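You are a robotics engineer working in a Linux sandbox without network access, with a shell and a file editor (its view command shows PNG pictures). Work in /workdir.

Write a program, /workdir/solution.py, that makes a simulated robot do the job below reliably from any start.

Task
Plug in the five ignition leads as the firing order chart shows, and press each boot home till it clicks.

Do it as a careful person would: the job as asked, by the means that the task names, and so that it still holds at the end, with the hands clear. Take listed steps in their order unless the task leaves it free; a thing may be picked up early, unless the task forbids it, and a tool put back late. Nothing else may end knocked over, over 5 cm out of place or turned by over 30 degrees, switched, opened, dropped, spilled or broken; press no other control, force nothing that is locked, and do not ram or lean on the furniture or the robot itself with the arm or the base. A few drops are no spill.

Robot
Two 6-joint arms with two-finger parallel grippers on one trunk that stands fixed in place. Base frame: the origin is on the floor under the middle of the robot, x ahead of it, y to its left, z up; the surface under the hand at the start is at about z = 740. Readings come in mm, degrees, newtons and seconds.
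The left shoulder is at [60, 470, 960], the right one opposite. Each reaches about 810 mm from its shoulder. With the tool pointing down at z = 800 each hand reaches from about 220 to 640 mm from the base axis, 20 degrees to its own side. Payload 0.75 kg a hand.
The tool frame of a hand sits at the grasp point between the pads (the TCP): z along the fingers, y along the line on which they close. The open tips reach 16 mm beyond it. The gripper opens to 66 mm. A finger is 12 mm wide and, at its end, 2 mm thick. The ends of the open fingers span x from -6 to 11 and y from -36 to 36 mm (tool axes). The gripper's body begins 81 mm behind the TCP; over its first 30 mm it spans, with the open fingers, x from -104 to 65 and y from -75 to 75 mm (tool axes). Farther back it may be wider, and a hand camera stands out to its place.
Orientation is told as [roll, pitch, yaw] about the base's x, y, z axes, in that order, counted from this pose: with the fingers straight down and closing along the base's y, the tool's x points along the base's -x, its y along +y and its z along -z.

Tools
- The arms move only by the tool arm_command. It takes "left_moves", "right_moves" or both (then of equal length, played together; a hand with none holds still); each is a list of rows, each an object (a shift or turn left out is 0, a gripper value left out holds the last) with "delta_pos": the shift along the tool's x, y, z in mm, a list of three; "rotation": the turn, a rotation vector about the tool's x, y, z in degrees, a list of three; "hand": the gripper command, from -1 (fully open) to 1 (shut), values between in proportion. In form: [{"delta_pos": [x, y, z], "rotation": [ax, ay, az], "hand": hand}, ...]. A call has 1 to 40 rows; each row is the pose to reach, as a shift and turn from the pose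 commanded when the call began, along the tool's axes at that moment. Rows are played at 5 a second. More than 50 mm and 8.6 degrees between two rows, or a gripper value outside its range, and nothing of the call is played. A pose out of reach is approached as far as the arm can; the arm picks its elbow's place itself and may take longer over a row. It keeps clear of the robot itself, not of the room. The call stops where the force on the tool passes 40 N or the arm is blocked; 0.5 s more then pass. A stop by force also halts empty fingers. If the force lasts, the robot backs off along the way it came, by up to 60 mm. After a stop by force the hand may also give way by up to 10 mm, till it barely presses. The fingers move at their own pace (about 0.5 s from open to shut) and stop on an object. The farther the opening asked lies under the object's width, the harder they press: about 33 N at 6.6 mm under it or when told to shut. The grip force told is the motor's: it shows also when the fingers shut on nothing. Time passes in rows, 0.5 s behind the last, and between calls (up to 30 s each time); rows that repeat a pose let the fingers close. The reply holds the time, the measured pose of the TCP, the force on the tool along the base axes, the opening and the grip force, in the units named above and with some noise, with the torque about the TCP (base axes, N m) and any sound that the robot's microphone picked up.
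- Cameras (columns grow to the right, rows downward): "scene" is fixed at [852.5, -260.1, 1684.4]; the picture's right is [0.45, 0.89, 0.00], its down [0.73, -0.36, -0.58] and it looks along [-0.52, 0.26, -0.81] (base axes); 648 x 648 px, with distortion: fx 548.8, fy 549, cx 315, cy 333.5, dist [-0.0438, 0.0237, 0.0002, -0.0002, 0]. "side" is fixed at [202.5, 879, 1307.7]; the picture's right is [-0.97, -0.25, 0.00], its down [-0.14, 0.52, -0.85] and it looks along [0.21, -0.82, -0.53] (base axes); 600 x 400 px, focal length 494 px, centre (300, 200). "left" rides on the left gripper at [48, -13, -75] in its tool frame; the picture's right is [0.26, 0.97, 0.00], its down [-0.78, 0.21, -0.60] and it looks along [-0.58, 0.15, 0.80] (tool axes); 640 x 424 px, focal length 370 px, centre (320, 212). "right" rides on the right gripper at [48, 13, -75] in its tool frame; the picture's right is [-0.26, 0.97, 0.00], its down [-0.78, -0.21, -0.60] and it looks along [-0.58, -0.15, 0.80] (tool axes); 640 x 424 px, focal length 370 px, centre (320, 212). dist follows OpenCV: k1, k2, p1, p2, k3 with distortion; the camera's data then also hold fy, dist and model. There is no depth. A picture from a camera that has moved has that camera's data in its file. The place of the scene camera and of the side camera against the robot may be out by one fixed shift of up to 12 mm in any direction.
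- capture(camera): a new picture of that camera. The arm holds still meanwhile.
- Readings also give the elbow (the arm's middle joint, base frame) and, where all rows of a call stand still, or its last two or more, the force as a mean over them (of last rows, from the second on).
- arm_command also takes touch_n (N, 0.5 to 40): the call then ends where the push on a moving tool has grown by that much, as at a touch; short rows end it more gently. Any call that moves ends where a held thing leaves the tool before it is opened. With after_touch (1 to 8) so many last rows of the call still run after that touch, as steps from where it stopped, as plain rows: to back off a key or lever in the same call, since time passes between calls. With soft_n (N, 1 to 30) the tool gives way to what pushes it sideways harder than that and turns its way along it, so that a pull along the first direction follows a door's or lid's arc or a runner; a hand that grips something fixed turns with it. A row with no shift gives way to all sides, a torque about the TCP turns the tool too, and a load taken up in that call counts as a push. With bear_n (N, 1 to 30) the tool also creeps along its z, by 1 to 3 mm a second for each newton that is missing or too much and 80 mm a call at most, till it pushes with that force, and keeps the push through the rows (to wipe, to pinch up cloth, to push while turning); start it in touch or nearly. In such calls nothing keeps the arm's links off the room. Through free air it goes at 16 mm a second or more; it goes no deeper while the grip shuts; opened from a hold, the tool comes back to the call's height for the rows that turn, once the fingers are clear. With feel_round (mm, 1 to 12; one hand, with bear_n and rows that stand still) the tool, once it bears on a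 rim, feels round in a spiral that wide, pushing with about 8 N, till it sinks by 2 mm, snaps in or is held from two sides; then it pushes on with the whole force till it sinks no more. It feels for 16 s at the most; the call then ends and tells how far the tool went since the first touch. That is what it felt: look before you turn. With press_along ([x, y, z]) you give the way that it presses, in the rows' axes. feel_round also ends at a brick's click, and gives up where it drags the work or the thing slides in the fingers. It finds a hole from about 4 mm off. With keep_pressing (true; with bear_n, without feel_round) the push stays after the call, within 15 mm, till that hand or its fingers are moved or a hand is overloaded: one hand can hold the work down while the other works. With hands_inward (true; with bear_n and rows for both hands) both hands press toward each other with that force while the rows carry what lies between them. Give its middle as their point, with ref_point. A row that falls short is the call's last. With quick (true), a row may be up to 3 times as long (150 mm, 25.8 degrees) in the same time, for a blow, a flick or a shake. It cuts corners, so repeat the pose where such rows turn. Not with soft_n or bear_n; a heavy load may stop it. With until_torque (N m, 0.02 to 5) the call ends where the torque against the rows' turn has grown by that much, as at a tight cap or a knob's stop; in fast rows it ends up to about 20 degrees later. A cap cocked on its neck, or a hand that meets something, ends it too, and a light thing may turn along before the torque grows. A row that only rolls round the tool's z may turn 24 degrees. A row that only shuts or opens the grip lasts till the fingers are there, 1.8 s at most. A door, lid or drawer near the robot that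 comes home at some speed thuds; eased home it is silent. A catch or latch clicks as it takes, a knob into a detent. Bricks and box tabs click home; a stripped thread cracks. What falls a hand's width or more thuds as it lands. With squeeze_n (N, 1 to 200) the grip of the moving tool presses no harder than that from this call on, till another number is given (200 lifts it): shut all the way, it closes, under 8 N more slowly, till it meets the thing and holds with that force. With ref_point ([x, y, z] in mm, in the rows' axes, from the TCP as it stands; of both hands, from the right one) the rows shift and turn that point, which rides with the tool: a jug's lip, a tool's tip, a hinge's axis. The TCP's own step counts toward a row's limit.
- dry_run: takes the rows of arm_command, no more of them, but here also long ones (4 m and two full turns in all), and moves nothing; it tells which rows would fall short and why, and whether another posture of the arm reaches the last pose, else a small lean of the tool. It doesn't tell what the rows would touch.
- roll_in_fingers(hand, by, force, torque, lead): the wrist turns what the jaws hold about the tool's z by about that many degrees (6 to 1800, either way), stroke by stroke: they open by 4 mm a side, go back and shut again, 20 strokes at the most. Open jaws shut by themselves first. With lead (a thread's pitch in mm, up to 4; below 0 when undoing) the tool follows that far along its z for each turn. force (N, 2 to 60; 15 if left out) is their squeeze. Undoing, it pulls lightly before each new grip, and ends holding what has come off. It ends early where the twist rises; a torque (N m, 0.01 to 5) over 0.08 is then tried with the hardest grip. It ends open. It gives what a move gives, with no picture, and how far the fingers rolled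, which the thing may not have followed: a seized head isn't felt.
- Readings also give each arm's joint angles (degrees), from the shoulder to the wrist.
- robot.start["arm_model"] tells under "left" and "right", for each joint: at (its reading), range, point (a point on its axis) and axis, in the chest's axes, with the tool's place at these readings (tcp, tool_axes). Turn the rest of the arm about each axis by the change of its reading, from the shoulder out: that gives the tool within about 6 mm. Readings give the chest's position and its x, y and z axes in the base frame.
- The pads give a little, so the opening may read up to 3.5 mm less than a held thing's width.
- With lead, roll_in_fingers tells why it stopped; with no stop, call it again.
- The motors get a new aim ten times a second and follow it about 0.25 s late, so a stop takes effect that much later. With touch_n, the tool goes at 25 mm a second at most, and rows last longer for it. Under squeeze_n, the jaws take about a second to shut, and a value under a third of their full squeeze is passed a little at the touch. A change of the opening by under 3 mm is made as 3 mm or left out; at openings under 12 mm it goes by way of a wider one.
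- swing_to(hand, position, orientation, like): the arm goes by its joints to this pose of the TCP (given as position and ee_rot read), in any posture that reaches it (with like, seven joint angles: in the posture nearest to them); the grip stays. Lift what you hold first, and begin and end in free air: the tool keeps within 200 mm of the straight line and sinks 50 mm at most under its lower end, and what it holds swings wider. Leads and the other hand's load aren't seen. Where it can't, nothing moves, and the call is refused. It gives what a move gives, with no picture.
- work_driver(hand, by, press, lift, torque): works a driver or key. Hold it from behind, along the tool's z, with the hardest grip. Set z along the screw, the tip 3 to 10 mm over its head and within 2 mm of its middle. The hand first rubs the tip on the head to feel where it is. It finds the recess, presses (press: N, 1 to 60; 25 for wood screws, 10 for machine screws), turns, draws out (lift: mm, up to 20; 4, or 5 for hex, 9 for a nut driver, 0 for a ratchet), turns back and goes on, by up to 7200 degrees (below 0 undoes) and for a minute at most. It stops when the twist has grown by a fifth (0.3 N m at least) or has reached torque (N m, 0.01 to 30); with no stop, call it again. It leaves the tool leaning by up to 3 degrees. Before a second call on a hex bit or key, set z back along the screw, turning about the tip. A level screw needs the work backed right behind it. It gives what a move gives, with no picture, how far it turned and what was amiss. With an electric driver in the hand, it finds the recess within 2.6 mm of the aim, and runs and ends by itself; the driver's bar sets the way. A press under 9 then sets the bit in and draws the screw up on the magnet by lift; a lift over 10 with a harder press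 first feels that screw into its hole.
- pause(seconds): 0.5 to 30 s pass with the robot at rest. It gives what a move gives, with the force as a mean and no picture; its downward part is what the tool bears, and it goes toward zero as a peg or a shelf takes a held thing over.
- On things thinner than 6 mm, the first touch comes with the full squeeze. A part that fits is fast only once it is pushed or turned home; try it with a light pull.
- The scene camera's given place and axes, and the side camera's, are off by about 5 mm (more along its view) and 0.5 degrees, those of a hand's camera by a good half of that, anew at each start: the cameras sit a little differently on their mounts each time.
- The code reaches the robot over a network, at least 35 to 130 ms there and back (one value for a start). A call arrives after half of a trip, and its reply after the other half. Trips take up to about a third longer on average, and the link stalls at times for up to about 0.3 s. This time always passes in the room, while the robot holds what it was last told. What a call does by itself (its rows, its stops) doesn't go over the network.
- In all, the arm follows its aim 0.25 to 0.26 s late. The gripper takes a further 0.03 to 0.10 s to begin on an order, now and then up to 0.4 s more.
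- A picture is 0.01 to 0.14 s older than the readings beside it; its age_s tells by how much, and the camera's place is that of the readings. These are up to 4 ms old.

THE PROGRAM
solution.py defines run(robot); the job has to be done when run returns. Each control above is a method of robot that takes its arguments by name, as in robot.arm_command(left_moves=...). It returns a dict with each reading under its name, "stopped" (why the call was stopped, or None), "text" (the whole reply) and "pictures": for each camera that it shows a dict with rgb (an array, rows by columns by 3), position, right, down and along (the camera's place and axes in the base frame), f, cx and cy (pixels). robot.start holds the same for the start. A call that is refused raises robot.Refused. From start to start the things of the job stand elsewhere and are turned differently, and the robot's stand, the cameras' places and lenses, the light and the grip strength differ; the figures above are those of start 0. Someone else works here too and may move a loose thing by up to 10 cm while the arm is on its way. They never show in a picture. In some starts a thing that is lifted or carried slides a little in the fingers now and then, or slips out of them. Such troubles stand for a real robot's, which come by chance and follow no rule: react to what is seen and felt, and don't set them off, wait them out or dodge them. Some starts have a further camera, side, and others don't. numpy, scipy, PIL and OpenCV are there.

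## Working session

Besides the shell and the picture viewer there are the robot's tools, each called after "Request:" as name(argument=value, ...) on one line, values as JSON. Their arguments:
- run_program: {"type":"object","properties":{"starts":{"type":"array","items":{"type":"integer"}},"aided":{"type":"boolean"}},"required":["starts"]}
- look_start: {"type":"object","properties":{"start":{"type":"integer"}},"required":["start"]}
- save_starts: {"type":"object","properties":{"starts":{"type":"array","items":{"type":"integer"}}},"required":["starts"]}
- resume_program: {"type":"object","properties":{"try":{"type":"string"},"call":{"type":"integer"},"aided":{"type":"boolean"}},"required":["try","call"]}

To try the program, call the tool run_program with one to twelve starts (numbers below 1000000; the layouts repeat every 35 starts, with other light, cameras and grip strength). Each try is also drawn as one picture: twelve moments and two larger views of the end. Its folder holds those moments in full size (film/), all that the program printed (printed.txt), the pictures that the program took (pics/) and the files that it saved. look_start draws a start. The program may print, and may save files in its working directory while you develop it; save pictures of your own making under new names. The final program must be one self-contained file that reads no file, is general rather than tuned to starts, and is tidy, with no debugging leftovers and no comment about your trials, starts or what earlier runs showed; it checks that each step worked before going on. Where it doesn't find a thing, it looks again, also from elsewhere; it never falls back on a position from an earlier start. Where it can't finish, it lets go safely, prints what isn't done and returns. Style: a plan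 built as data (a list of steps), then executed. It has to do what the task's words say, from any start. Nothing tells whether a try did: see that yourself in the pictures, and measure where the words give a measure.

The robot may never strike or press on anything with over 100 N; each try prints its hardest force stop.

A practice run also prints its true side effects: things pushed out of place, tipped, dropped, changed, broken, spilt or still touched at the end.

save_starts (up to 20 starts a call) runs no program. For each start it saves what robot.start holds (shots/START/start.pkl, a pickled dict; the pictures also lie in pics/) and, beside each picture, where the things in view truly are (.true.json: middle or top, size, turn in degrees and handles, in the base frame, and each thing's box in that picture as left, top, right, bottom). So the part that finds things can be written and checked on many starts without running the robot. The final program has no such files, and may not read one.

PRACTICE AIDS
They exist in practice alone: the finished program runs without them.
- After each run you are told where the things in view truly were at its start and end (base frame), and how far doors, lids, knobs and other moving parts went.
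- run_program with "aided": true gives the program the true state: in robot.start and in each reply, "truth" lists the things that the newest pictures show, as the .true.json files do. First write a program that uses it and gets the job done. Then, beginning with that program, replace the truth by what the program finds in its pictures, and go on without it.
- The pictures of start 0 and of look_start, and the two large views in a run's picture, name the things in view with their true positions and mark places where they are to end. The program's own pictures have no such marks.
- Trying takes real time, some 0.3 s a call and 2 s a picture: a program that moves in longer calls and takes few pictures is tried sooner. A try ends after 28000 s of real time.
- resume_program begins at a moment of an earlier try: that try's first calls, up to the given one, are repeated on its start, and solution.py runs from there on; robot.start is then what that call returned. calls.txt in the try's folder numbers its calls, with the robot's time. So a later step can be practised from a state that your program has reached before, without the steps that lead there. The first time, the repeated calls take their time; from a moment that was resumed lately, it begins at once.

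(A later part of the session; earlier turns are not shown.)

```bash
cd /workdir && cat -n src/c_view.py
```

```text
     1	# ------------------------------------------------------------------ pictures
     2	
     3	def given_pose(picture):
     4	    return pose(squared_up(np.c_[picture["right"], picture["down"], picture["along"]]), picture["position"])
     5	
     6	
     7	class View:
     8	    """A picture, with its camera's pose in the engine's frame."""
     9	
    10	    def __init__(self, picture, camera, tan=None):
    11	        self.pose, self.tan = camera, tan
    12	        self.rgb = np.ascontiguousarray(picture["rgb"])
    13	        self.focal = np.array([picture["f"], picture.get("fy", picture["f"])])
    14	        self.centre = np.array([picture["cx"], picture["cy"]]) - 0.5
    15	        self.distortion = np.array(picture.get("dist", np.zeros(5)), float)
    16	        self.covered = np.zeros(self.rgb.shape[:2], np.uint8)
    17	        soft = cv2.GaussianBlur(self.rgb.astype(np.float32), (0, 0), 0.7)
    18	        # brightness, redness, yellowness
    19	        self.tones = np.dstack([soft.sum(2) + 60, 4 * (soft[..., 0] - soft[..., 1]), 4 * (soft[..., 1] - soft[..., 2])])
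    20	
    21	    @property
    22	    def eye(self):
    23	        return self.pose[:3, 3]
    24	
    25	    @cached_property
    26	    def hues(self):
    27	        """Red over green, green over blue and brightness, as logarithms."""
    28	        logs = np.log(cv2.GaussianBlur(self.rgb.astype(np.float32), (0, 0), 0.6) + 8)
    29	        return np.dstack([logs[..., 0] - logs[..., 1], logs[..., 1] - logs[..., 2], logs.mean(2)])
    30	
    31	    def table_hues(self):
    32	        """The hues at places where the bare table should show."""
    33	        points = np.mgrid[-140:141:10, -400:301:10, 0:1].reshape(3, -1).T.astype(float)
    34	        points = points[(PLATE.distance(points) > 12) & ~hidden(points, self.eye, ENGINE.solids)]
    35	        pixels = self.project(points)
    36	        return self.sample(pixels, self.hues)[self.shows(pixels)]
    37	
    38	    @cached_property
    39	    def colours(self):
    40	        """How red, black and brass each pixel is, judged against the table's tan."""
    41	        red, yellow, light = np.moveaxis(self.hues - self.tan, -1, 0)
    42	        redness = ramp(red, 0.22, 0.45)
    43	        black = np.maximum(ramp(-light, 0.1, 0.35) * ramp(-yellow - red, 0.05, 0.17), ramp(-light, 0.9, 1.3))
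    44	        brass = ramp(yellow, 0.08, 0.25)
    45	        return {"red": redness, "brass": brass * (1 - redness), "black": black * (1 - redness) * (1 - brass)}
    46	
    47	    def project(self, points, camera=None):
    48	        local = apply(inverse(self.pose if camera is None else camera), points)
    49	        flat = local[..., :2] / np.maximum(local[..., 2:], 1.0)
    50	        r2 = np.minimum((flat ** 2).sum(-1, keepdims=True), 2.0)
    51	        k1, k2, _, _, k3 = self.distortion
    52	        return flat * (1 + r2 * (k1 + r2 * (k2 + r2 * k3))) * self.focal + self.centre
    53	
    54	    def rays(self, pixels):
    55	        bent = flat = (np.asarray(pixels, float) - self.centre) / self.focal
    56	        k1, k2, _, _, k3 = self.distortion
    57	        for _ in range(4):
    58	            r2 = (flat ** 2).sum(-1, keepdims=True)
    59	            flat = bent / (1 + r2 * (k1 + r2 * (k2 + r2 * k3)))
    60	        return unit(np.concatenate([flat, np.ones_like(flat[..., :1])], -1) @ self.pose[:3, :3].T)
    61	
    62	    def on_level(self, pixels, z):
    63	        """Where the rays of these pixels meet the level z."""
    64	        rays = self.rays(pixels)
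    65	        return self.eye + rays * (z - self.eye[2]) / np.minimum(rays[..., 2:], -1e-3)
    66	
    67	    def shows(self, pixels, border=3):
    68	        """Which pixels lie in the picture and are not covered."""
    69	        size = np.array(self.covered.shape[::-1])
    70	        u, v = np.moveaxis(np.clip(np.round(pixels), 0, size - 1).astype(int), -1, 0)
    71	        return ((pixels > border) & (pixels < size - 1 - border)).all(-1) & (self.covered[v, u] == 0)
    72	
    73	    def cover(self, points, margin=4):
    74	        """Mark the convex body round these points as standing in the way."""
    75	        hull = cv2.convexHull(np.clip(self.project(points), -5000, 5000).astype(np.int32))
    76	        cv2.fillConvexPoly(self.covered, hull, 1)
    77	        cv2.polylines(self.covered, [hull], True, 1, 2 * margin)
    78	
    79	    def sample(self, pixels, image=None):
    80	        flat = np.asarray(pixels, np.float32).reshape(-1, 2)
    81	        image = self.tones if image is None else image
    82	        padded = np.pad(flat, ((0, -len(flat) % 256), (0, 0))).reshape(-1, 256, 2)
    83	        values = cv2.remap(image, padded, None, cv2.INTER_LINEAR, borderMode=cv2.BORDER_REPLICATE)
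    84	        return values.reshape(-1, *image.shape[2:])[:len(flat)].reshape(*np.shape(pixels)[:-1], *image.shape[2:])
    85	
    86	    def edge_pixels(self, points, tangents, camera=None):
    87	        """Pixels and normals of model edges; a circle's normals point outward."""
    88	        pixels = self.project(points, camera)
    89	        along = unit(self.project(points + 0.1 * tangents, camera) - pixels)
    90	        return pixels, np.c_[-along[:, 1], along[:, 0]]
    91	
    92	    def nearest_edges(self, pixels, normals, reach, strength, colours=None):
    93	        """Seek along each normal for an edge, best one that borders on the given colour: its pixel and trust."""
    94	        steps = np.arange(-reach - 0.5, reach + 0.75, 0.5)
    95	        lines = pixels[:, None] + steps[:, None] * normals[:, None]
    96	        tones = np.mean([self.sample(lines + k * normals[:, None, ::-1] * [1, -1]) for k in (-1, 0, 1)], axis=0)
    97	        rise, steps = strength(tones[:, 2:] - tones[:, :-2]) / tones[..., :1].mean(1), steps[1:-1]
    98	        peaks = 1.0 * (rise[:, 1:-1] >= rise[:, 2:]) * (rise[:, 1:-1] > rise[:, :-2])
    99	        for colour in set(() if colours is None else colours):
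   100	            sides = [self.sample(lines[:, 2:-2] + k * normals[:, None], self.colours[colour]) for k in (-1.5, 1.5)]
   101	            peaks *= np.where(colours[:, None] == colour, 0.3 + 0.7 * ramp(np.maximum(*sides), 0.1, 0.6), 1)
   102	        merit = peaks * np.sqrt(np.maximum(rise[:, 1:-1], 0)) * np.exp(-1.4 * (steps[1:-1] / reach) ** 2)
   103	        each, best = np.arange(len(rise)), merit.argmax(1)
   104	        a, b, c = (rise[each, best + k] for k in range(3))
   105	        offset = steps[best + 1] + 0.25 * np.clip((a - c) / np.minimum(a - 2 * b + c, -1e-9), -1, 1)
   106	        return pixels + offset[:, None] * normals, np.clip((b - 0.012) / 0.05, 0, 1) * peaks[each, best]
   107	
   108	    def edge_maps(self, blur):
   109	        """How strongly an edge runs through each pixel, for eight directions of its normal."""
   110	        gx, gy = (cv2.Sobel(self.tones, -1, *order) / 8 / self.tones[..., :1] for order in ((1, 0), (0, 1)))
   111	        across = [np.minimum(norm(gx * np.float32(np.cos(a)) + gy * np.float32(np.sin(a))) / 0.08, 1)
   112	                  for a in np.arange(8) * np.pi / 8]
   113	        return np.array([cv2.GaussianBlur(across[k] - 0.7 * across[k - 4], (0, 0), blur) * (self.covered == 0)
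   114	                         for k in range(8)])
   115	
   116	
   117	def direction_bins(normals):
   118	    return np.round(np.arctan2(normals[:, 1], normals[:, 0]) * 8 / np.pi).astype(int) % 8
   119	
   120	
   121	Fit = namedtuple("Fit", "pose information count share")
   122	
   123	
   124	def fit_engine(view, camera, reaches, stiffness=1.0):
   125	    """The camera pose near the given one at which the engine's edges meet those of the picture."""
   126	    prior, x = np.diag([0.5, 0.5, 0.5, 0.05, 0.05, 0.05]) * stiffness, np.zeros(6)
   127	    for reach in reaches:
   128	        now = camera @ nudge(x)
   129	        points, tangents, dark = ENGINE.outline(now[:3, 3])
   130	        pixels, normals = view.edge_pixels(points, tangents, now)
   131	        seen = view.shows(pixels)
   132	        if seen.sum() < 30:
   133	            return Fit(camera, np.zeros((6, 6)), 0, 0)
   134	        points, normals, dark = points[seen], normals[seen], dark[seen]
   135	        found, trust = view.nearest_edges(pixels[seen], normals, reach,
   136	                                          lambda g: np.where(dark[:, None], g[..., 0], norm(g)))
   137	        for _ in range(3):
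   138	            miss, J = slopes(lambda v: ((view.project(points, camera @ nudge(v)) - found) * normals).sum(1), x)
   139	            weight = trust / (1 + (miss / max(0.6, reach / 4)) ** 2) ** 2
   140	            information = J.T @ (weight[:, None] * J)
   141	            x = x - np.linalg.solve(information + prior, J.T @ (weight * miss) + prior @ x)
   142	    return Fit(camera @ nudge(x), information, weight.sum(), weight.mean())
   143	
   144	
   145	def seek_engine_from_hand(view):
   146	    """Fit the engine in a picture whose camera pose may be out by centimetres and several degrees."""
   147	    reach, fits = 48, []  # in steps of three pixels
   148	    maps = np.pad(view.edge_maps(2.5)[:, 1::3, 1::3], ((0, 0), (reach, reach), (reach, reach)))
   149	    for shifts in ((0,), (-14, 0, 14), (-42, -28, -14, 0, 14, 28, 42)):
   150	        guesses = []
   151	        for shift in product(shifts, shifts, (-18, 0, 18)):
   152	            place = view.pose @ nudge([0, 0, 0, *shift])
   153	            outline = ENGINE.outline(place[:3, 3])[:2]
   154	            for roll in (-9, -6, -3, 0, 3, 6, 9):
   155	                camera = place @ nudge([0, 0, roll, 0, 0, 0])
   156	                pixels, normals = view.edge_pixels(*outline, camera)
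   157	                seen = ((pixels > 0) & (pixels < 2 * view.centre - 3)).all(1)
   158	                votes = np.zeros((2 * reach + 1,) * 2, np.float32)
   159	                for (u, v), k in zip((pixels[seen] / 3).astype(int), direction_bins(normals[seen])):
   160	                    votes += maps[k, v:v + 2 * reach + 1, u:u + 2 * reach + 1]
   161	                dv, du = np.degrees(np.subtract(np.unravel_index(votes.argmax(), votes.shape), reach) * 2.7 / view.focal)
   162	                guesses.append((votes.max(), camera @ nudge([dv, -du, 0, 0, 0, 0])))
   163	        guesses.sort(key=lambda guess: -guess[0])
   164	        fits += [fit_engine(view, camera, (14, 10, 7, 5, 3, 2, 2)) for _, camera in guesses[:4 + len(shifts)]]
   165	        best = max(fits, key=lambda fit: fit.count)
   166	        if best.share > 0.42:
   167	            break
   168	    return best
   169	
   170	
   171	def seek_engine_on_table(picture):
   172	    """Search the table in a fixed camera's picture: the engine's pose in the base frame, and the fit."""
   173	    view = View(picture, given_pose(picture))
   174	    maps, best = view.edge_maps(1.2), (-np.inf, None)
   175	    size = np.array(maps.shape[:0:-1])
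   176	    places = np.mgrid[250:600:4, -250:300:4, TABLE_Z:TABLE_Z + 1].reshape(3, -1).T
   177	    for yaw in (0, -4, 4, -8, 8):
   178	        middle = pose(turn(Z * yaw), places.mean(0))
   179	        points, tangents, _ = ENGINE.outline(apply(inverse(middle), view.eye))
   180	        points, tangents = points[::3] @ middle[:3, :3].T, tangents[::3] @ middle[:3, :3].T
   181	        bins = direction_bins(view.edge_pixels(points + middle[:3, 3], tangents)[1])
   182	        votes = np.zeros(len(places))
   183	        for point, k in zip(points, bins):
   184	            u, v = np.clip(np.round(view.project(places + point)), 0, size - 1).astype(int).T
   185	            votes += maps[k, v, u] / len(points)
   186	        if votes.max() > best[0]:
   187	            best = votes.max(), pose(middle[:3, :3], places[votes.argmax()])
   188	    fit = fit_engine(view, inverse(best[1]) @ view.pose, (4, 3, 2, 2))
   189	    return view.pose @ inverse(fit.pose), fit
   190	
   191	
   192	def seek_chart(views):
   193	    """Search behind the engine for the chart: its pose, and how well its edges show (0 to 1)."""
   194	    best = np.array([205.0, -60, 0])
   195	    for step, counts in ((7, (9, 28, 4)), (2, (4, 4, 4)), (0.7, (3, 3, 3))):
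   196	        maps = [view.edge_maps(0.6 + 0.6 * step) for view in views]
   197	        xs, ys, yaws = (middle + size * np.arange(-count, count + 1)
   198	                        for middle, count, size in zip(best, counts, (step, step, 0.4 * step)))
   199	        places, found = np.array(list(product(xs, ys, [0]))), []
   200	        for yaw in yaws:
   201	            frame, votes, shown = chart_pose(0, 0, yaw), 0, 100
   202	            points = (places[:, None] + apply(frame, CHART_EDGES[0])).reshape(-1, 3)
   203	            tangents = np.tile(CHART_EDGES[1] @ frame[:3, :3].T, (len(places), 1))
   204	            for view, edges in zip(views, maps):
   205	                pixels, normals = view.edge_pixels(points, tangents)
   206	                seen, values = view.shows(pixels), np.zeros(len(points))
   207	                u, v = np.round(pixels[seen]).astype(int).T
   208	                values[seen] = edges[direction_bins(normals[seen]), v, u]
   209	                votes, shown = votes + values.reshape(len(places), -1).sum(1), shown + seen.reshape(len(places), -1).sum(1)
   210	            found.append(((votes / shown).max(), *places[(votes / shown).argmax(), :2], yaw))
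   211	        share, *best = max(found)
   212	    return chart_pose(*best), share
   213	
   214	
   215	def fit_boot(view, boot, guess, doubt, reach=3.0):
   216	    """The boot's pose near the guess; doubt tells how far off that may be (turns and shifts, its own axes)."""
   217	    prior, x = np.diag(1 / np.array(doubt, float) ** 2), np.zeros(6)
   218	    widest = np.clip(reach * view.focal[0] / norm(guess[:3, 3] - view.eye), 3, 24)
   219	    for reach in [*np.round(np.geomspace(widest, 2, 3 + int(widest / 5))), 2]:
   220	        now = guess @ nudge(x)
   221	        points, tangents = boot.outline(apply(inverse(now), view.eye))
   222	        pixels, normals = view.edge_pixels(points, tangents, inverse(now) @ view.pose)
   223	        seen = view.shows(pixels)
   224	        if seen.sum() < 10:
   225	            return Fit(guess, prior, 0, 0)
   226	        points, normals = points[seen], normals[seen]
   227	        colours = np.where(points[:, 2] > 0.1, boot.pin_colour, boot.colour)
   228	        found, trust = view.nearest_edges(pixels[seen], normals, reach, norm, colours)
   229	        for _ in range(3):
   230	            miss, J = slopes(lambda v: ((view.project(apply(guess @ nudge(v), points)) - found) * normals).sum(1), x)
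   231	            weight = trust / (1 + (miss / max(0.8, reach / 3)) ** 2) ** 2 * (2 / reach) ** 2
   232	            information = J.T @ (weight[:, None] * J) + prior
   233	            x = x - np.linalg.solve(information, J.T @ (weight * miss) + prior @ x)
   234	    return Fit(guess @ nudge(x), information, weight.sum(), weight.mean())
   235	
   236	
   237	def likeness(view, boot, places, ways):
   238	    """How well the colours bear out boots that lie at these places and point these ways (0 to 1)."""
   239	    sight = unit(places - view.eye)
   240	    across = unit(np.cross(ways, sight))
   241	
   242	    def share(colour, offsets, heights, glints=0):
   243	        u, h = np.array(list(product(offsets, heights)), float).T
   244	        pixels = view.project(places[:, None] + u[:, None] * across[:, None] + h[:, None] * ways[:, None])
   245	        values = np.where(view.shows(pixels, 0), view.sample(pixels, view.colours[colour]), 0.3)
   246	        return np.sort(values.reshape(-1, len(offsets), len(heights)), axis=1)[:, glints:].mean((1, 2))
   247	
   248	    r, p = boot.radius, boot.pin_radius
   249	    body = (share(boot.colour, r * np.array([-0.7, 0.7]), (-3, -10, -18))
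   250	            + share(boot.colour, r * np.array([-0.35, 0, 0.35]), (-3, -10, -18), 1)) / 2
   251	    neck = share(boot.colour, (-1.5, 1.5), (-26, -33, -40), 1)
   252	    pin = share(boot.pin_colour, p * np.array([-0.6, 0, 0.6]), (0.45 * boot.pin, 0.8 * boot.pin), 1)
   253	    spills = (share(boot.colour, (-1.35 * r, 1.35 * r), (-4, -16)) + share(boot.colour, (-8, 8), (-36,)),
   254	              share(boot.pin_colour, (-p - 3, p + 3), (0.75 * boot.pin,)) + share(boot.pin_colour, (0,), (boot.pin + 5,)))
   255	    # Much of the background is dark, so black beside a boot tells little against it.
   256	    spill = sum(s * (0.1 if colour == "black" else 0.25) for s, colour in zip(spills, (boot.colour, boot.pin_colour)))
   257	    return body ** 1.5 * np.sqrt(neck * pin) * (1 - spill) ** 1.5 * (np.abs((ways * sight).sum(1)) < 0.9)
   258	
   259	
   260	def blobs(view, colour):
   261	    """The middles of the patches of one colour, each with half its width in pixels."""
   262	    mask = (view.colours[colour] > 0.5) & (view.covered == 0)
   263	    width = cv2.GaussianBlur(ndimage.distance_transform_edt(ndimage.binary_closing(mask)), (0, 0), 1)
   264	    rows, columns = np.nonzero((width > 1.2) & (width == ndimage.maximum_filter(width, 7)))
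   265	    return zip(np.c_[columns, rows], width[rows, columns])
   266	
   267	
   268	def directions(spacing, tilts):
   269	    """Unit vectors round the compass at these angles below the level."""
   270	    return np.array([turn(Z * heading) @ turn(Y * tilt) @ X for tilt in tilts
   271	                     for heading in np.arange(0, 360, spacing / max(np.cos(np.radians(tilt)), 0.01))])
   272	
   273	
   274	LYING, HANGING = directions(6, [0]), directions(12, [42, 54, 66, 78, 90])
   275	ANY_WAY = directions(12, [-40, -20, 0, 20, 40, 60, 78])
   276	DEPTHS = np.geomspace(80, 700, 45)
   277	
   278	
   279	class Sighting(namedtuple("Sighting", "boot pose score view")):
   280	    @property
   281	    def middle(self):
   282	        return apply(self.pose, -10 * Z)
   283	
   284	
   285	def crossed(sightings):
   286	    """The frame of a boot from several sightings, each of them unsure of its distance and its slant."""
   287	    sums = np.zeros((2, 3, 4))
   288	    for sighting in sightings:
   289	        ray, way = sighting.middle - sighting.view.eye, sighting.pose[:3, 2]
   290	        normal = unit(np.cross(ray, way))
   291	        sums[0] += (np.eye(3) - 0.99 * np.outer(ray, ray) / (ray @ ray)) @ np.c_[np.eye(3), sighting.middle] / (ray @ ray)
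   292	        sums[1] += (np.outer(normal, normal) + 0.1 * np.eye(3)) @ np.c_[np.eye(3), way] / (ray @ ray)
   293	    middle, way = (np.linalg.solve(rows[:, :3], rows[:, 3]) for rows in sums)
   294	    return boot_pose(middle + 10 * unit(way), way)
   295	
   296	
   297	def agree(a, b):
   298	    """Whether two sightings from different sides are of the same boot."""
   299	    middle = apply(crossed([a, b]), -10 * Z)
   300	    return (max(angle_between(middle - s.view.eye, s.middle - s.view.eye) for s in (a, b)) < 0.7
   301	            and angle_between(a.pose[:3, 2], b.pose[:3, 2]) < 25)
   302	
   303	
   304	def trace_cable(sightings):
   305	    """Points along the first stretch of a boot's cable, followed in the pictures that show the boot."""
   306	    boot, frame = sightings[0].boot, crossed(sightings)
   307	    bends = np.unique([size * np.array(way) for size in (0.13, 0.33) for way in product((-1, 0, 1), repeat=3)], axis=0)
   308	    paths, totals = apply(frame, [[boot.tail + 8 * Z, boot.tail]]), np.zeros(1)
   309	    for _ in range(26):
   310	        before = unit(paths[:, -1] - paths[:, -2])[:, None]
   311	        ways = unit(before + bends)
   312	        points, likely = paths[:, -1:] + 8 * ways, 1
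   313	        for view in (sighting.view for sighting in sightings):
   314	            across = 6.5 * unit(np.cross(ways, points - view.eye))
   315	            left, middle, right = (view.sample(view.project(points + side * across), view.colours[boot.colour])
   316	                                   for side in (-1, 0, 1))
   317	            likely = likely * np.where(view.shows(view.project(points)), ramp(middle - (left + right) / 2, -0.1, 0.7), 0.4)
   318	        totals = (totals[:, None] + likely - 2 * norm(ways - before) ** 2).ravel()
   319	        # Of the paths that end alike, only the best is followed further.
   320	        order, points = np.argsort(-totals)[:4000], points.reshape(-1, 3)
   321	        best = order[np.sort(np.unique(np.round(points[order] / 2), axis=0, return_index=True)[1])[:300]]
   322	        paths, totals = np.concatenate([paths[best // len(bends)], points[best, None]], axis=1), totals[best]
   323	    return paths[0, 1:]
   324	
   325	
   326	def sight_boot(view, boot, guess, doubt, reach=3.0):
   327	    """Fit a boot and score it by its colours and edges (0 to 1)."""
   328	    fit = fit_boot(view, boot, guess, doubt, reach)
   329	    colours = likeness(view, boot, fit.pose[None, :3, 3], fit.pose[None, :3, 2])[0]
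   330	    return Sighting(boot, fit.pose, colours * ramp(fit.share, 0.2, 0.8), view)
   331	
   332	
   333	def spot_boots(view, boot, ways, allowed):
   334	    """The boots that point one of these ways and lie at allowed places, best first."""
   335	    guesses = []
   336	    for colour, radius, height in ((boot.colour, boot.radius, -11), (boot.pin_colour, boot.pin_radius, boot.pin / 2)):
   337	        for pixel, width in blobs(view, colour):
   338	            ray = view.rays(pixel)
   339	            points = view.on_level(pixel[None], boot.radius) if ways is LYING else view.eye + DEPTHS[:, None] * ray
   340	            size = width * ((points - view.eye) @ view.pose[:3, 2]) / view.focal[0] / radius
   341	            points = points[(size > (0.3 if colour == "brass" else 0.6)) & (size < 1.6) & (norm(points - view.eye) < 750)]
   342	            points = points[allowed(points)] if len(points) else points
   343	            if len(points):
   344	                shifts = (-8, -4, 0, 4, 8) if height > 10 else (-4, 0, 4)
   345	                k, w, h = (index.ravel() for index in np.meshgrid(range(len(points)), range(len(ways)), shifts))
   346	                places = points[k] - ways[w] * (height + h)[:, None]
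   347	                scores = likeness(view, boot, places, ways[w])
   348	                # One picture tells little about the slant along the line of sight, so keep a guess for each.
   349	                slants = np.round(3 * ways[w] @ ray)
   350	                for best in ((scores * (slants == slant)).argmax() for slant in set(slants)):
   351	                    if scores[best] > max(0.25, 0.7 * scores.max()):
   352	                        guesses.append(Sighting(boot, boot_pose(places[best], ways[w[best]]), scores[best], view))
   353	
   354	    def alike(a, b):
   355	        return norm(unit(a.middle - view.eye) - unit(b.middle - view.eye)) * norm(a.middle - view.eye) < 12
   356	
   357	    tried, found = [], []
   358	    doubt = [4, 15, 1, 3, 3, 3] if ways is LYING else [15, 15, 1, 20, 20, 20]
   359	    for guess in sorted(guesses, key=lambda g: -g.score):
   360	        same = [other for other in tried if alike(guess, other)]
   361	        if len(same) < 6 and all(angle_between(guess.pose[:3, 2], other.pose[:3, 2]) > 10 for other in same):
   362	            tried.append(guess)
   363	    for sighting in sorted((sight_boot(view, boot, guess.pose, doubt) for guess in tried), key=lambda s: -s.score):
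   364	        if sighting.score > 0.22 and not any(alike(sighting, other) for other in found):
   365	            found.append(sighting)
   366	    return found
   367	
   368	
```

```bash
cd /workdir && cat -n src/d_arm.py
```

```text
     1	# ---------------------------------------------------------------------- arms
     2	
     3	OPEN = 66.0
     4	NO_PUSH = (np.zeros(3), np.zeros(3))  # a point and a force in the tool's frame
     5	# One finger as seen in the tool's frame, with its pad at y = 0.
     6	FINGER = np.array([(-5, 1, 16), (7.5, 0.7, 16), (7.5, 3, 16), (-5, 3, 16),
     7	                   (-22, 4, -55), (29, 4, -45), (29, 19, -50), (-22, 19, -55)], float)
     8	
     9	
    10	def fingers(width):
    11	    return [(FINGER + Y * width / 2) * [1, side, 1] for side in (1, -1)]
    12	
    13	
    14	def block(low, high, spacing=13):
    15	    """Points on the faces of a box."""
    16	    grid = np.stack(np.meshgrid(*[np.linspace(a, b, int((b - a) / spacing) + 2) for a, b in zip(low, high)],
    17	                                indexing="ij"), -1)
    18	    face = np.ones(grid.shape[:3], bool)
    19	    face[1:-1, 1:-1, 1:-1] = False
    20	    return grid[face]
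    21	
    22	
    23	MOTOR, RAIL = Box((-104, -22, -120), (-55, 22, -84)), Box((-18, -75, -99), (18, 75, -73))
    24	SLAB = Box((-260, -600, 770), (180, 600, 830))  # carries the arms and may overhang the table; in the base frame
    25	
    26	
    27	@lru_cache(None)
    28	def hand_points(width, side):
    29	    """Points on a hand in its tool frame: fingers, rail, camera, bracket and motor."""
    30	    rings = [finger[:4] * (1 - t) + finger[4:] * t for finger in fingers(width) for t in np.linspace(0, 1.35, 13)]
    31	    return np.concatenate(rings + [(ring + np.roll(ring, 1, 0)) / 2 for ring in rings] + [
    32	        block(*RAIL, 9), block((18, -13 * side - 12, -95), (65, -13 * side + 12, -72)), block(*MOTOR),
    33	        block((-32, -32, -200), (32, 32, -99), 25)])
    34	
    35	
    36	def hold_for(angle, bite):
    37	    """A boot's frame in the tool's, held at this angle to the fingers and this far in from their corner."""
    38	    along, out = turn(Y * angle) @ Z, turn(Y * angle) @ -X
    39	    return pose(np.c_[-Y, -out, along], (FINGER[0] @ out - bite) * out + 19.5 * along)
    40	
    41	
    42	def bite_of(hold):
    43	    return -apply(inverse(hold), FINGER[0])[1]
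    44	
    45	
    46	def squared_hold(hold):
    47	    """The same hold, with the boot's frame rolled to lie square to the fingers."""
    48	    return boot_pose(hold[:3, 3], hold[:3, 2], np.cross(hold[:3, 2], -Y))
    49	
    50	
    51	class Linkage:
    52	    """An arm's six joints, as the robot describes them."""
    53	
    54	    USED = [0, 1, 3, 4, 5, 6]
    55	    MASSES = np.array([0, 0.8, 0.32, 0.41, 0.12, 0.62])  # kg
    56	    GIVE = np.array([0.4, 0.15, 0.17, 0.65, 0.47, 1.0])  # degrees per N m
    57	    FRICTION = np.array([0.29, 0.1, 0.45, 0.13, 0.13, 0.3])  # degrees
    58	
    59	    def __init__(self, model, chest):
    60	        self.at, self.range = np.array(model["at"])[self.USED], np.array(model["range"])[self.USED]
    61	        self.points = apply(chest, np.array(model["point"])[self.USED])
    62	        self.axes = unit(np.array(model["axis"])[self.USED]) @ chest[:3, :3].T
    63	        self.home = chest @ pose(squared_up(np.array(model["tool_axes"]).T), model["tcp"])
    64	
    65	    def chain(self, q):
    66	        """The tool's pose and each joint's point and axis."""
    67	        T, points, axes = np.eye(4), np.empty((6, 3)), np.empty((6, 3))
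    68	        for k, R in enumerate(turn(self.axes * (q - self.at)[:, None])):
    69	            points[k], axes[k] = apply(T, self.points[k]), T[:3, :3] @ self.axes[k]
    70	            T = T @ pose(R, self.points[k] - R @ self.points[k])
    71	        return T @ self.home, points, axes
    72	
    73	    def tool(self, q):
    74	        return self.chain(q)[0]
    75	
    76	    def solve(self, goal, q):
    77	        """The joint angles near q that come nearest to the goal, and whether they reach it."""
    78	        for _ in range(30):
    79	            T, points, axes = self.chain(q)
    80	            miss = np.r_[3 * turn_of(goal[:3, :3] @ T[:3, :3].T), goal[:3, 3] - T[:3, 3]]
    81	            if np.abs(miss).max() < 0.02:
    82	                return q, True
    83	            J = np.vstack([3 * axes.T, np.radians(np.cross(axes, T[:3, 3] - points).T)])
    84	            step = np.linalg.solve(J.T @ J + 0.003 * np.eye(6), J.T @ miss)
    85	            q = q + step / max(1, np.abs(step).max() / 15)
    86	        return q, False
    87	
    88	    def ease(self, q):
    89	        """Degrees to spare before a joint limit, the stretched elbow or the straight wrist."""
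    90	        return min((q - self.range[:, 0]).min() - 2, (self.range[:, 1] - q).min() - 2, q[2] - 24, q[4] - 9)
    91	
    92	    def lead(self, q, way, push):
    93	        """How far the soft joints' commands must lead to bear the arm, move it this way and push so."""
    94	        T, points, axes = self.chain(q)
    95	        middles = np.array([points[0], 0.3 * points[1] + 0.7 * points[2], *(points[2:5] + points[3:]) / 2,
    96	                            apply(T, [-12, 0, -100])])
    97	
    98	        def torques(places, forces):
    99	            return np.einsum("jkd,jd->jk", np.cross(places - points[:, None], forces), axes) / 1000
   100	
   101	        weight = np.triu(torques(middles, np.outer(self.MASSES, 9.81 * Z))).sum(1)
   102	        pushing = torques(apply(T, push[0])[None], T[:3, :3] @ push[1])[:, 0]
   103	        friction = self.FRICTION + [0, 0.09 * abs(weight[1] + pushing[1]), 0, 0, 0, 0]
   104	        return self.GIVE * (weight + pushing) + way * friction
   105	
   106	
   107	class Arm:
   108	    """An arm that learns from its views of the engine where its tool truly is."""
   109	
   110	    # How far off the joint readings, the camera's mount and the base may be.
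   111	    DOUBT = np.array([1.5, 0.6, 0.8, 3, 2, 3] + [0.25] * 3 + [3] * 3 + [0.15, 0.15, 0.5] + [16] * 3)
   112	
   113	    def __init__(self, robot, name, base):
   114	        start = robot.start
   115	        self.robot, self.name, self.side, self.base = robot, name, 1 if name == "left" else -1, base
   116	        self.links = Linkage(start["arm_model"][name], pose(np.array(start["chest axes"]).T, start["chest position"]))
   117	        self.errors, self.sightings, self.tan = np.zeros(18), [], None
   118	        self.opening, self.boot, self.hold, self.other = OPEN, None, None, None
   119	        self.way_out, self.heard = None, ""
   120	        self.trim = np.zeros((2, 6))
   121	        self.read(start)
   122	        self.command, self.in_step = self.told, False
   123	        self.mount = inverse(self.told) @ given_pose(start["pictures"][name])
   124	
   125	    # What the readings tell
   126	
   127	    def read(self, reply):
   128	        axes = Rotation.from_euler("xyz", reply[self.name + "_ee_rot"], degrees=True).as_matrix() @ DOWN
   129	        self.told = pose(axes, reply[self.name + "_position"])
   130	        self.q = self.links.solve(self.told, np.array(reply[self.name + "_joint angles"])[Linkage.USED])[0]
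   131	        self.width = reply[self.name + "_grip_width"]
   132	        self.force = np.array(reply.get(self.name + "_mean force", reply[self.name + "_force"]))
   133	
   134	    def call(self, control, **arguments):
   135	        """Use one of the robot's controls and note whether both hands still hold what they held."""
   136	        arms, trouble, stopped = (self, self.other), None, None
   137	        try:
   138	            reply = getattr(self.robot, control)(**arguments)
   139	            self.heard += str(reply.get("heard") or "")
   140	            for arm in arms:
   141	                arm.read(reply)
   142	            stopped = reply["stopped"]
   143	            if stopped or any("out of reach" in key for key in reply):
   144	                trouble = f"the {self.name} arm was stopped: {stopped or 'out of reach'}"
   145	        except self.robot.Refused as refusal:
   146	            trouble = f"the {self.name} arm refused: {refusal}"
   147	        for arm in arms:
   148	            if stopped or trouble and (arm is self or arm.name + "_moves" in arguments):
   149	                arm.command, arm.in_step = arm.command_for(arm.q), False
   150	        for arm in arms:
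   151	            if arm.boot and arm.width < 2:
   152	                arm.boot, trouble = None, f"the boot slipped out of the {arm.name} hand"
   153	        if trouble:
   154	            raise Trouble(trouble)
   155	
   156	    def true_tool(self, q, errors=None):
   157	        errors = self.errors if errors is None else errors
   158	        return nudge(errors[12:]) @ self.base @ self.links.tool(q + errors[:6])
   159	
   160	    @property
   161	    def slab(self):
   162	        return Box(*apply(nudge(self.errors[12:]) @ self.base, SLAB))
   163	
   164	    def true_mount(self, errors=None):
   165	        return self.mount @ nudge((self.errors if errors is None else errors)[6:12])
   166	
   167	    @property
   168	    def tool(self):
   169	        return self.true_tool(self.q)
   170	
   171	    def joints_for(self, goal, q=None):
   172	        """The joint readings at which the tool truly is at the goal, and whether it gets there."""
   173	        goal = inverse(nudge(self.errors[12:]) @ self.base) @ goal
   174	        q, reached = self.links.solve(goal, (self.q if q is None else q) + self.errors[:6])
   175	        return q - self.errors[:6], reached
   176	
   177	    def follow(self, poses, q):
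   178	        """The least ease and the joint angles along straight moves through the poses; -1 if the arm cannot follow."""
   179	        path = [] if q is None else [q]
   180	        for T, in sweep([[T] for T in poses], 40, 10):
   181	            q, reached = self.joints_for(T, q) if path else (None, False)
   182	            if not reached:
   183	                return -1, []
   184	            path.append(q)
   185	        return min(self.links.ease(q) for q in path), path
   186	
   187	    def posture(self, goal):
   188	        """The joint angles at a goal that is come to with the fingers down, or None."""
   189	        shoulder = apply(self.base, self.links.points[1])
   190	        out = (goal[:3, 3] - shoulder) * [1, 1, 0]
   191	        start = pose(leaning(heading_of(out), 0), shoulder + 380 * unit(out))
   192	        q = self.joints_for(start, np.array([-self.side * heading_of(out), 10, 85, 0, 85, 0]))[0]
   193	        for T, in sweep([[start], [goal]], 150, 15):
   194	            q, reached = self.joints_for(T, q)
   195	        return q if reached and self.links.ease(q) > 0 else None
   196	
   197	    def points(self, q, width=None):
   198	        """Points on the hand and the links."""
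   199	        T, joints, _ = self.links.chain(q + self.errors[:6])
   200	        ends = joints[[1, 2, 4]]
   201	        spines = [a + np.linspace(0, 1.1, 10)[:, None] * (b - a) for a, b in zip(ends, ends[1:])]
   202	        links = [(spine[:, None] + circle(np.zeros(3), unit(spine[1] - spine[0]), 42, 50)[0]).reshape(-1, 3)
   203	                 for spine in spines]
   204	        hand = apply(T, hand_points(2 * round((self.width if width is None else width) / 2), self.side))
   205	        return apply(nudge(self.errors[12:]) @ self.base, np.concatenate([hand] + links))
   206	
   207	    # Looking
   208	
   209	    def measure_mount(self):
   210	        """Note where the camera is said to sit on the tool; the arm must be at rest."""
   211	        self.mount = inverse(self.told) @ given_pose(self.robot.capture(camera=self.name)["pictures"][self.name])
   212	
   213	    def look(self):
   214	        picture = self.robot.capture(camera=self.name)["pictures"][self.name]
   215	        self.q = self.links.solve(given_pose(picture) @ inverse(self.mount), self.q)[0]
   216	        view = View(picture, self.tool @ self.true_mount(), self.tan)
   217	        for finger in fingers(self.width):
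   218	            view.cover(apply(self.tool, finger), 5 if len(self.sightings) > 3 else 14)
   219	        return view
   220	
   221	    def learn(self, fit):
   222	        """Refine the arm's errors by one more sighting of the engine."""
   223	        spread = np.linalg.inv(fit.information / 4 + 1e-4 * np.eye(6)) + np.diag([0.04] * 3 + [0.2] * 3) ** 2
   224	        self.sightings.append((self.q, fit.pose, np.linalg.cholesky(np.linalg.inv(spread)).T))
   225	
   226	        def misses(errors):
   227	            mount = self.true_mount(errors)
   228	            return np.concatenate([weight @ gap(camera, self.true_tool(q, errors) @ mount)
   229	                                   for q, camera, weight in self.sightings])
   230	
   231	        for _ in range(3):
   232	            miss, J = slopes(misses, self.errors)
   233	            weight = np.repeat(1 / (1 + (miss.reshape(-1, 6) ** 2).sum(1) / 40), 6)
   234	            self.errors = self.errors - np.linalg.solve(J.T @ (weight[:, None] * J) + np.diag(self.DOUBT ** -2),
   235	                                                        J.T @ (weight * miss) + self.errors / self.DOUBT ** 2)
   236	
   237	    def aimed(self, axes, target, distance, pixel_rise=14):
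   238	        """The tool pose with these axes whose camera sees the target clear of the fingers."""
   239	        mount = self.true_mount()
   240	        way = axes @ mount[:3, :3] @ turn(X * pixel_rise) @ Z
   241	        return pose(axes, np.asarray(target) - way * distance - axes @ mount[:3, 3])
   242	
   243	    # Moving
   244	
   245	    def slab_gap(self, command, opening):
   246	        """What a commanded pose has to spare before the robot finds it too near its own slab."""
   247	        hand = apply(command, hand_points(2 * round(opening / 2), self.side))
   248	        return min(SLAB.distance(hand).min() - 4, SLAB.distance(apply(command, -123 * Z)) - 82)
   249	
   250	    def rows(self, commands):
   251	        return [{"rotation": step[:3].tolist(), "delta_pos": step[3:].tolist(), "hand": 1 - 2 * self.opening / OPEN}
   252	                for step in (gap(self.command, T) for T in commands)]
   253	
   254	    def command_for(self, q, way=0, push=NO_PUSH):
   255	        """What to command so that the joints, moving this way (-1 to 1 each), come to q."""
   256	        trim = self.trim[0] * (1 - way) / 2 + self.trim[1] * (1 + way) / 2
   257	        return self.links.tool(q + self.links.lead(q, way, push) + trim)
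   258	
   259	    def bold_command(self, q, way):
   260	        """The command that makes up for as much of the friction as the slab allows."""
   261	        commands = (self.command_for(q, share * way) for share in (1, 0.7, 0.4))
   262	        return next((T for T in commands if self.slab_gap(T, self.opening) > 0), self.command_for(q))
   263	
   264	    def commands_along(self, path):
   265	        """The commands that lead through these joint angles and come to rest at the last."""
   266	        if len(path) > 3:
   267	            path[-1:] = [path[-1] + share * (path[-2] - path[-1]) for share in (0.4, 0.1, 0)]
   268	        ways = np.clip(np.diff(path, axis=0) / 0.04, -1, 1)
   269	        self.way, self.aim = ways[-1], path[-1]
   270	        commands = [self.bold_command(q, way) for q, way in zip(path[1:], ways)]
   271	        return commands + [commands[-1]] * 2 + [self.command_for(path[-1])]
   272	
   273	    def play(self, commands):
   274	        play([self], [[T] for T in commands])
   275	
   276	    def move(self, goal):
   277	        move([self], [[goal]])
   278	
   279	    def settle(self, goal, within=0.6, point=(0, 0, 0)):
   280	        """Move to the goal and correct what friction leaves, until this point of the tool is there."""
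   281	        for _ in range(6):
   282	            self.move(goal)
   283	            if norm(apply(self.tool, point) - apply(goal, point)) < within:
   284	                break
   285	            miss = np.clip(self.aim - self.q, -0.4, 0.4)
   286	            self.trim = np.clip(self.trim + 0.8 * miss * [self.way < -0.5, self.way > 0.5], -0.5, 0.5)
   287	
   288	    def push(self, goal, point, force):
   289	        """Command a pose close by, and this force at a point of the tool."""
   290	        q = self.joints_for(goal)[0]
   291	        way = np.clip((self.joints_for(shifted(goal, 10 * unit(force)))[0] - q) / 0.3, -1, 1)
   292	        self.play([self.command_for(q, way, (point, goal[:3, :3].T @ force))] * 3)
   293	
   294	    def swing(self, q):
   295	        """Go by the joints; afterwards the commanded pose is known exactly."""
   296	        self.command, self.in_step = self.command_for(q), True
   297	        angles = Rotation.from_matrix(self.command[:3, :3] @ DOWN).as_euler("xyz", degrees=True)
   298	        self.call("swing_to", hand=self.name, position=self.command[:3, 3].tolist(), orientation=angles.tolist(),
   299	                  like=np.insert(q, 2, 0).tolist())
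   300	
   301	    def grip(self, opening):
   302	        self.opening, self.boot = opening, None
   303	        self.play([self.command] * 5)
   304	
   305	    def rest(self, seconds=0.5):
   306	        self.call("pause", seconds=seconds)
   307	
   308	
   309	def play(arms, commands):
   310	    """Play poses that are given in the robot's own terms, one for each arm at a time."""
   311	    commands = list(sweep([[arm.command for arm in arms], *commands], 49, 8.4))
   312	    for first in range(0, len(commands), 40):
   313	        moves = {}
   314	        for arm, batch in zip(arms, zip(*commands[first:first + 40])):
   315	            moves[arm.name + "_moves"], arm.command = arm.rows(batch), batch[-1]
   316	        arms[0].call("arm_command", **moves)
   317	
   318	
   319	def move(arms, stations):
   320	    """Move the tools along straight lines through the stations and let them stand at the last."""
   321	    steps = [np.array([arm.q for arm in arms])]
   322	    for poses in sweep([[arm.tool for arm in arms], *stations], 33, 6):
   323	        qs = np.array([arm.joints_for(T, q)[0] for arm, T, q in zip(arms, poses, steps[-1])])
   324	        # A nearly straight wrist has to turn far for a small step, and takes more rows for that.
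   325	        steps.extend(np.linspace(steps[-1], qs, 2 + int(np.abs(qs - steps[-1]).max() / 10))[1:])
   326	    play(arms, zip(*(arm.commands_along(list(path)) for arm, path in zip(arms, zip(*steps)))))
```

```bash
cd /workdir && cat -n src/e_room.py
```

```text
     1	# --------------------------------------------------------------- finding ways
     2	
     3	Lead = namedtuple("Lead", "name boots sockets length")
     4	# A short boot goes in first, since it is the easier one to draw out again.
     5	LEADS = [Lead(f"red lead {n}", (SHORT, LONG), (f"tower {n}", f"well {n}"), 430) for n in WELLS]
     6	LEADS.append(Lead("black lead", (BLACK, BLACK), ("coil", "centre tower"), 275))
     7	
     8	# One end of a lead: the hand that plugs it in, with what heading and at what angle to the fingers.
     9	# A hand that holds its boot askew may have to stop short of home and take it anew.
    10	End = namedtuple("End", "boot socket arm heading angle stop_short", defaults=[0])
    11	RELEASE = 28  # the opening with which a hand leaves a plugged boot
    12	FIRM = 7  # how deep a boot has to be in its socket to stand by itself
    13	BITE = 7.5  # how far in from the fingers' corner a boot's axis lies
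    14	ANGLES = {LONG.pin: (49, 52), SHORT.pin: (55, 60)}  # between the fingers and a boot, by the length of its pin
    15	
    16	
    17	def cable_of(lead):
    18	    return cable_between(*zip(lead.boots, (standing(SOCKETS[socket]) for socket in lead.sockets)), lead.length)
    19	
    20	
    21	@lru_cache(None)
    22	def arch_of(lead):
    23	    """Points that fill the arch of a plugged lead."""
    24	    return np.concatenate([np.linspace(point, [*point[:2], 110], 8) for point in cable_of(lead)])
    25	
    26	
    27	def least_distance(solids, points):
    28	    return min((solid.distance(points).min(initial=np.inf) for solid in solids), default=np.inf)
    29	
    30	
    31	def furniture_distance(points, floor=0.0):
    32	    """How near the points come to the engine, the table and the chart that leans back behind the engine."""
    33	    behind = points[np.abs(points[:, 1] + 65) < 350]
    34	    chart = 0.9 * (155 + 0.5 * behind[:, 2] - behind[:, 0]).min(initial=np.inf) if len(behind) else np.inf
    35	    return min(ENGINE.distance(points).min(), points[:, 2].min() - floor, chart)
    36	
    37	
    38	def socket_poses(end, hold):
    39	    """The tool's poses short of the socket, over it and with the boot home."""
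    40	    home = standing(SOCKETS[end.socket], end.heading) @ inverse(hold)
    41	    back = turn(Z * end.heading) @ -X
    42	    return (shifted(home, Z * (end.boot.pin + 40) + 40 * back), shifted(home, Z * (end.boot.pin + 10)),
    43	            shifted(home, Z * end.stop_short), shifted(home, Z * (25 + end.stop_short) + 45 * back))
    44	
    45	
    46	class Way:
    47	    """One way for a hand to plug in an end, rated by how much it has to spare (1 is plenty, 0 nothing)."""
    48	
    49	    def __init__(self, end, hold):
    50	        self.end, self.spare, self.rooms = end, -1, {}
    51	        arm, poses = end.arm, socket_poses(end, hold)
    52	        ease, path = arm.follow(poses, arm.posture(poses[0]))
    53	        if ease < 0:
    54	            return
    55	        hands = np.concatenate([arm.points(q, RELEASE) for q in path])
    56	        pins = np.linspace(*(apply(T @ hold, end.boot.tip) for T in poses[:2]), 5)
    57	        points, self.hands = np.r_[hands[norm(hands - SOCKETS[end.socket]) > 26], pins], hands[::7]
    58	        self.points = points[(norm(points[:, :2] - [50, -60]) < 240) & (points[:, 2] < 340)]
    59	        self.parts = ease, furniture_distance(points)
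    60	        self.spare = min(ease / 14, (furniture_distance(points) - 2) / 9, arm.slab.distance(hands).min() / 20 - 1, 1)
    61	
    62	    def rating(self, leads):
    63	        """The rating once these leads are in."""
    64	        for lead in leads:
    65	            if lead.name not in self.rooms and self.spare > 0:
    66	                solids = [solid for end in zip(lead.boots, lead.sockets) for solid in seated_solids(*end)]
    67	                self.rooms[lead.name] = ((least_distance(solids, self.points) - 2) / 10,
    68	                                         cKDTree(cable_of(lead)).query(self.points)[0].min())
    69	        rooms = [self.rooms[lead.name] for lead in leads if self.spare > 0]
    70	        crowding = sum(0.1 * (1 - ramp(cable, 5, 40)) for _, cable in rooms)
    71	        spare = min([self.spare] + [boots for boots, _ in rooms])
    72	        return spare * (1 - crowding) if spare > 0 else spare
    73	
    74	
    75	def headings_for(arm):
    76	    return -arm.side * np.arange(-30, 121, 7.5)
    77	
    78	
    79	def ranked(ways, leads):
    80	    """The ways that work once these leads are in, best first."""
    81	    return sorted((way for way in ways if way.rating(leads) > 0), key=lambda way: -way.rating(leads))
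    82	
    83	
    84	def arrange(arms, leads, done):
    85	    """The order of the leads and the ways of plugging them in that leave the most to spare."""
    86	    ways = {}
    87	    for lead, k, arm in product(leads, (0, 1), arms):
    88	        boot, socket = lead.boots[k], lead.sockets[k]
    89	        ways[socket, arm] = ranked((Way(End(boot, socket, arm, heading, angle), hold_for(angle, BITE))
    90	                                    for heading in headings_for(arm) for angle in ANGLES[boot.pin]), [])
    91	
    92	    @lru_cache(None)
    93	    def apart(a, b):
    94	        return ramp(cKDTree(a.hands).query(b.hands, distance_upper_bound=90)[0].min(), 40, 80)
    95	
    96	    @lru_cache(None)
    97	    def best_pair(lead, before):
    98	        leads, best = done + list(before), (np.inf, None)
    99	        for hands in (arms, arms[::-1]):
   100	            for pair in product(*(ranked(ways[choice], leads)[:6] for choice in zip(lead.sockets, hands))):
   101	                cost = sum(1 / way.rating(leads) + 0.002 * abs(way.end.heading + 55 * way.end.arm.side) for way in pair)
   102	                if cost < best[0] and apart(*pair) > 0 and cost / apart(*pair) < best[0]:
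   103	                    best = cost / apart(*pair), [way.end for way in pair]
   104	        return best
   105	
   106	    def steps(order):
   107	        return [best_pair(lead, frozenset(order[:k])) for k, lead in enumerate(order)]
   108	
   109	    order = min(permutations(leads), key=lambda order: sum(cost for cost, _ in steps(order)))
   110	    return [(lead, ends) for lead, (_, ends) in zip(order, steps(order))]
   111	
   112	
   113	class Room:
   114	    """What stands in the way of one or both arms. A held lead ends in the other hand, at the anchor, or dangles."""
   115	
   116	    VIAS = ((0.1, 0.9), (0.5,), (0, 1), (0, 0.5, 1), (0, 0.5), (0.5, 1), (0,), (1,))
   117	    DANGLING = np.array([(150, 0, 0), (190, 0, -100), (150, 50, -200), (150, -50, -200), (120, 50, -280), (120, -50, -280)])
   118	
   119	    def __init__(self, arms, solids, cables, anchor, length):
   120	        self.arms, self.solids, self.anchor, self.length = arms, solids + [arms[0].slab], anchor, length
   121	        self.still = cKDTree(arms[0].other.points(arms[0].other.q))
   122	        self.cables = cKDTree(np.concatenate([[(0, 0, -100)], *cables]))
   123	
   124	    def holders(self, qs):
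   125	        """The arms that hold a boot, each with its tool's pose."""
   126	        moving = dict(zip(self.arms, qs))
   127	        return [(arm, arm.true_tool(moving.get(arm, arm.q))) for arm in (self.arms[0], self.arms[0].other) if arm.boot]
   128	
   129	    def span(self, qs):
   130	        """The slack in a lead that is fast at both ends, and where each hand has the far end (0 is straight ahead)."""
   131	        holders = self.holders(qs)
   132	        ends = [apply(tool @ arm.hold, arm.boot.tail - 30 * Z) for arm, tool in holders]
   133	        ends += [] if self.anchor is None else [self.anchor]
   134	        if len(ends) < 2:
   135	            return 1000, np.zeros(1)
   136	        bearings = [heading_of(far - near) - facing(tool) for (_, tool), near, far in zip(holders, ends, ends[::-1])]
   137	        return self.length - 85 - norm(ends[0] - ends[1]), wrapped(np.array(bearings))
   138	
   139	    def margins(self, qs):
   140	        """Millimetres to spare: from each arm to fixed things and to cables, between the arms, in the held lead."""
   141	        margins, bodies, slack = [], [], self.span(qs)[0]
   142	        for arm, q in zip(self.arms, qs):
   143	            points = arm.points(q)
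   144	            if arm.boot:
   145	                points = np.r_[points, apply(arm.true_tool(q) @ arm.hold, [arm.boot.tip, arm.boot.tip / 2])]
   146	            margins += [min(furniture_distance(points), least_distance(self.solids, points[points[:, 2] < 220])) - 20,
   147	                        min(self.cables.query(points, distance_upper_bound=70)[0].min(), 70) - 35]
   148	            bodies.append(points)
   149	        other = self.still if len(bodies) == 1 else cKDTree(bodies[1])
   150	        return np.array(margins + [min(other.query(bodies[0], distance_upper_bound=80)[0].min(), 80) - 45, slack])
   151	
   152	    def crowding(self, qs, margins):
   153	        """How likely a cable is brushed, snagged or strained."""
   154	        cables, holders = margins[1:-2:2], self.holders(qs)
   155	        total = (4 - ramp(cables, -30, 30) - 3 * ramp(cables, -35, -20)).sum() + 1 - ramp(margins[-1], -10, 40)
   156	        if len(holders) == 1 and self.anchor is None and self.arms[0].boot:
   157	            lead = holders[0][1][:3, 3] + self.DANGLING @ turn(Z * facing(holders[0][1])).T
   158	            lead[:, 2] = np.maximum(lead[:, 2], 60)
   159	            total += 2 - 2 * ramp(min(furniture_distance(lead), self.cables.query(lead)[0].min()), 10, 50)
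   160	        return total
   161	
   162	    def cost(self, stations, least, limit):
   163	        """The cost of moving through the stations; infinite if a margin is too small or the lead winds round a hand."""
   164	        total, qs = 0, [arm.q for arm in self.arms]
   165	        eases, bearings = [min(arm.links.ease(arm.q) - 1, 0) for arm in self.arms], self.span(qs)[1]
   166	        widest = np.maximum(np.abs(bearings) + 5, 145)
   167	        for poses in sweep(stations, 40, 10):
   168	            before, (qs, reached) = qs, zip(*(arm.joints_for(T, q) for arm, T, q in zip(self.arms, poses, qs)))
   169	            if not all(reached) or any(arm.links.ease(q) < ease for arm, q, ease in zip(self.arms, qs, eases)):
   170	                return np.inf
   171	            margins, bearings = self.margins(qs), bearings + wrapped(self.span(qs)[1] - bearings)
   172	            total += 10 + 0.3 * np.abs(np.subtract(qs, before)).max() + 40 * self.crowding(qs, margins)
   173	            if (margins < least(poses)).any() or (np.abs(bearings) > widest).any() or total > limit:
   174	                return np.inf
   175	        return total
   176	
   177	    @staticmethod
   178	    def via(start, goal, share, spread, random):
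   179	        """A random pose on the way from start to goal; at either end it lies back along the fingers."""
   180	        if share in (0, 1):
   181	            back = (start, goal)[share] @ nudge([0, 0, 0, 0, 0, -random.uniform(0, 130)])
   182	            return shifted(back, Z * random.uniform(0, 90))
   183	        T = blend(start, goal, share)
   184	        if random.random() < 0.5:
   185	            T = pose(leaning(facing(T) + random.normal(0, 15 * spread), random.uniform(0, 45)), T[:3, 3])
   186	        return shifted(T, random.normal(0, 50 * spread, 3) + Z * random.uniform(0, 160))
   187	
   188	    def route(self, goals, random, tries):
   189	        """Stations that lead to the goals through free air, or None."""
   190	        starts, qs = [arm.tool for arm in self.arms], [arm.posture(goal) for arm, goal in zip(self.arms, goals)]
   191	        if any(q is None for q in qs):
   192	            return None
   193	        ends = (starts, self.margins([arm.q for arm in self.arms])), (goals, self.margins(qs))
   194	        if (ends[1][1] < [-18, -35] * len(qs) + [-20, -25]).any():
   195	            return None
   196	
   197	        def least(poses):
   198	            """Margins may be short at either end of the way, but have to grow with the distance from it."""
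   199	            bounds = [margins + rate * np.r_[np.repeat([norm((A - B)[:3, 3]) for A, B in zip(poses, end)], 2), 0, 0]
   200	                      for end, margins in ends]
   201	            return np.minimum(np.min(bounds, axis=0) - 4, 0)
   202	
   203	        best, lowest, found = None, np.inf, 0
   204	        for k in range(tries):
   205	            rate, shares = 0.2 - 0.2 * ramp(k, 0.4 * tries, 0.8 * tries), self.VIAS[k % len(self.VIAS)] if k else ()
   206	            vias = [[self.via(A, B, share, min(k / 30, 1.5), random) for A, B in zip(starts, goals)] for share in shares]
   207	            cost = self.cost([starts, *vias, goals], least, lowest)
   208	            if cost < lowest:
   209	                best, lowest, found = [*vias, goals], cost, found or k + 1
   210	            if best and (k > found + 60 * len(qs) or lowest < 16 * len([*sweep([starts, goals], 40, 10)])):
   211	                break
   212	        note("route", [arm.name for arm in self.arms], found, k, lowest)
   213	        return best
```

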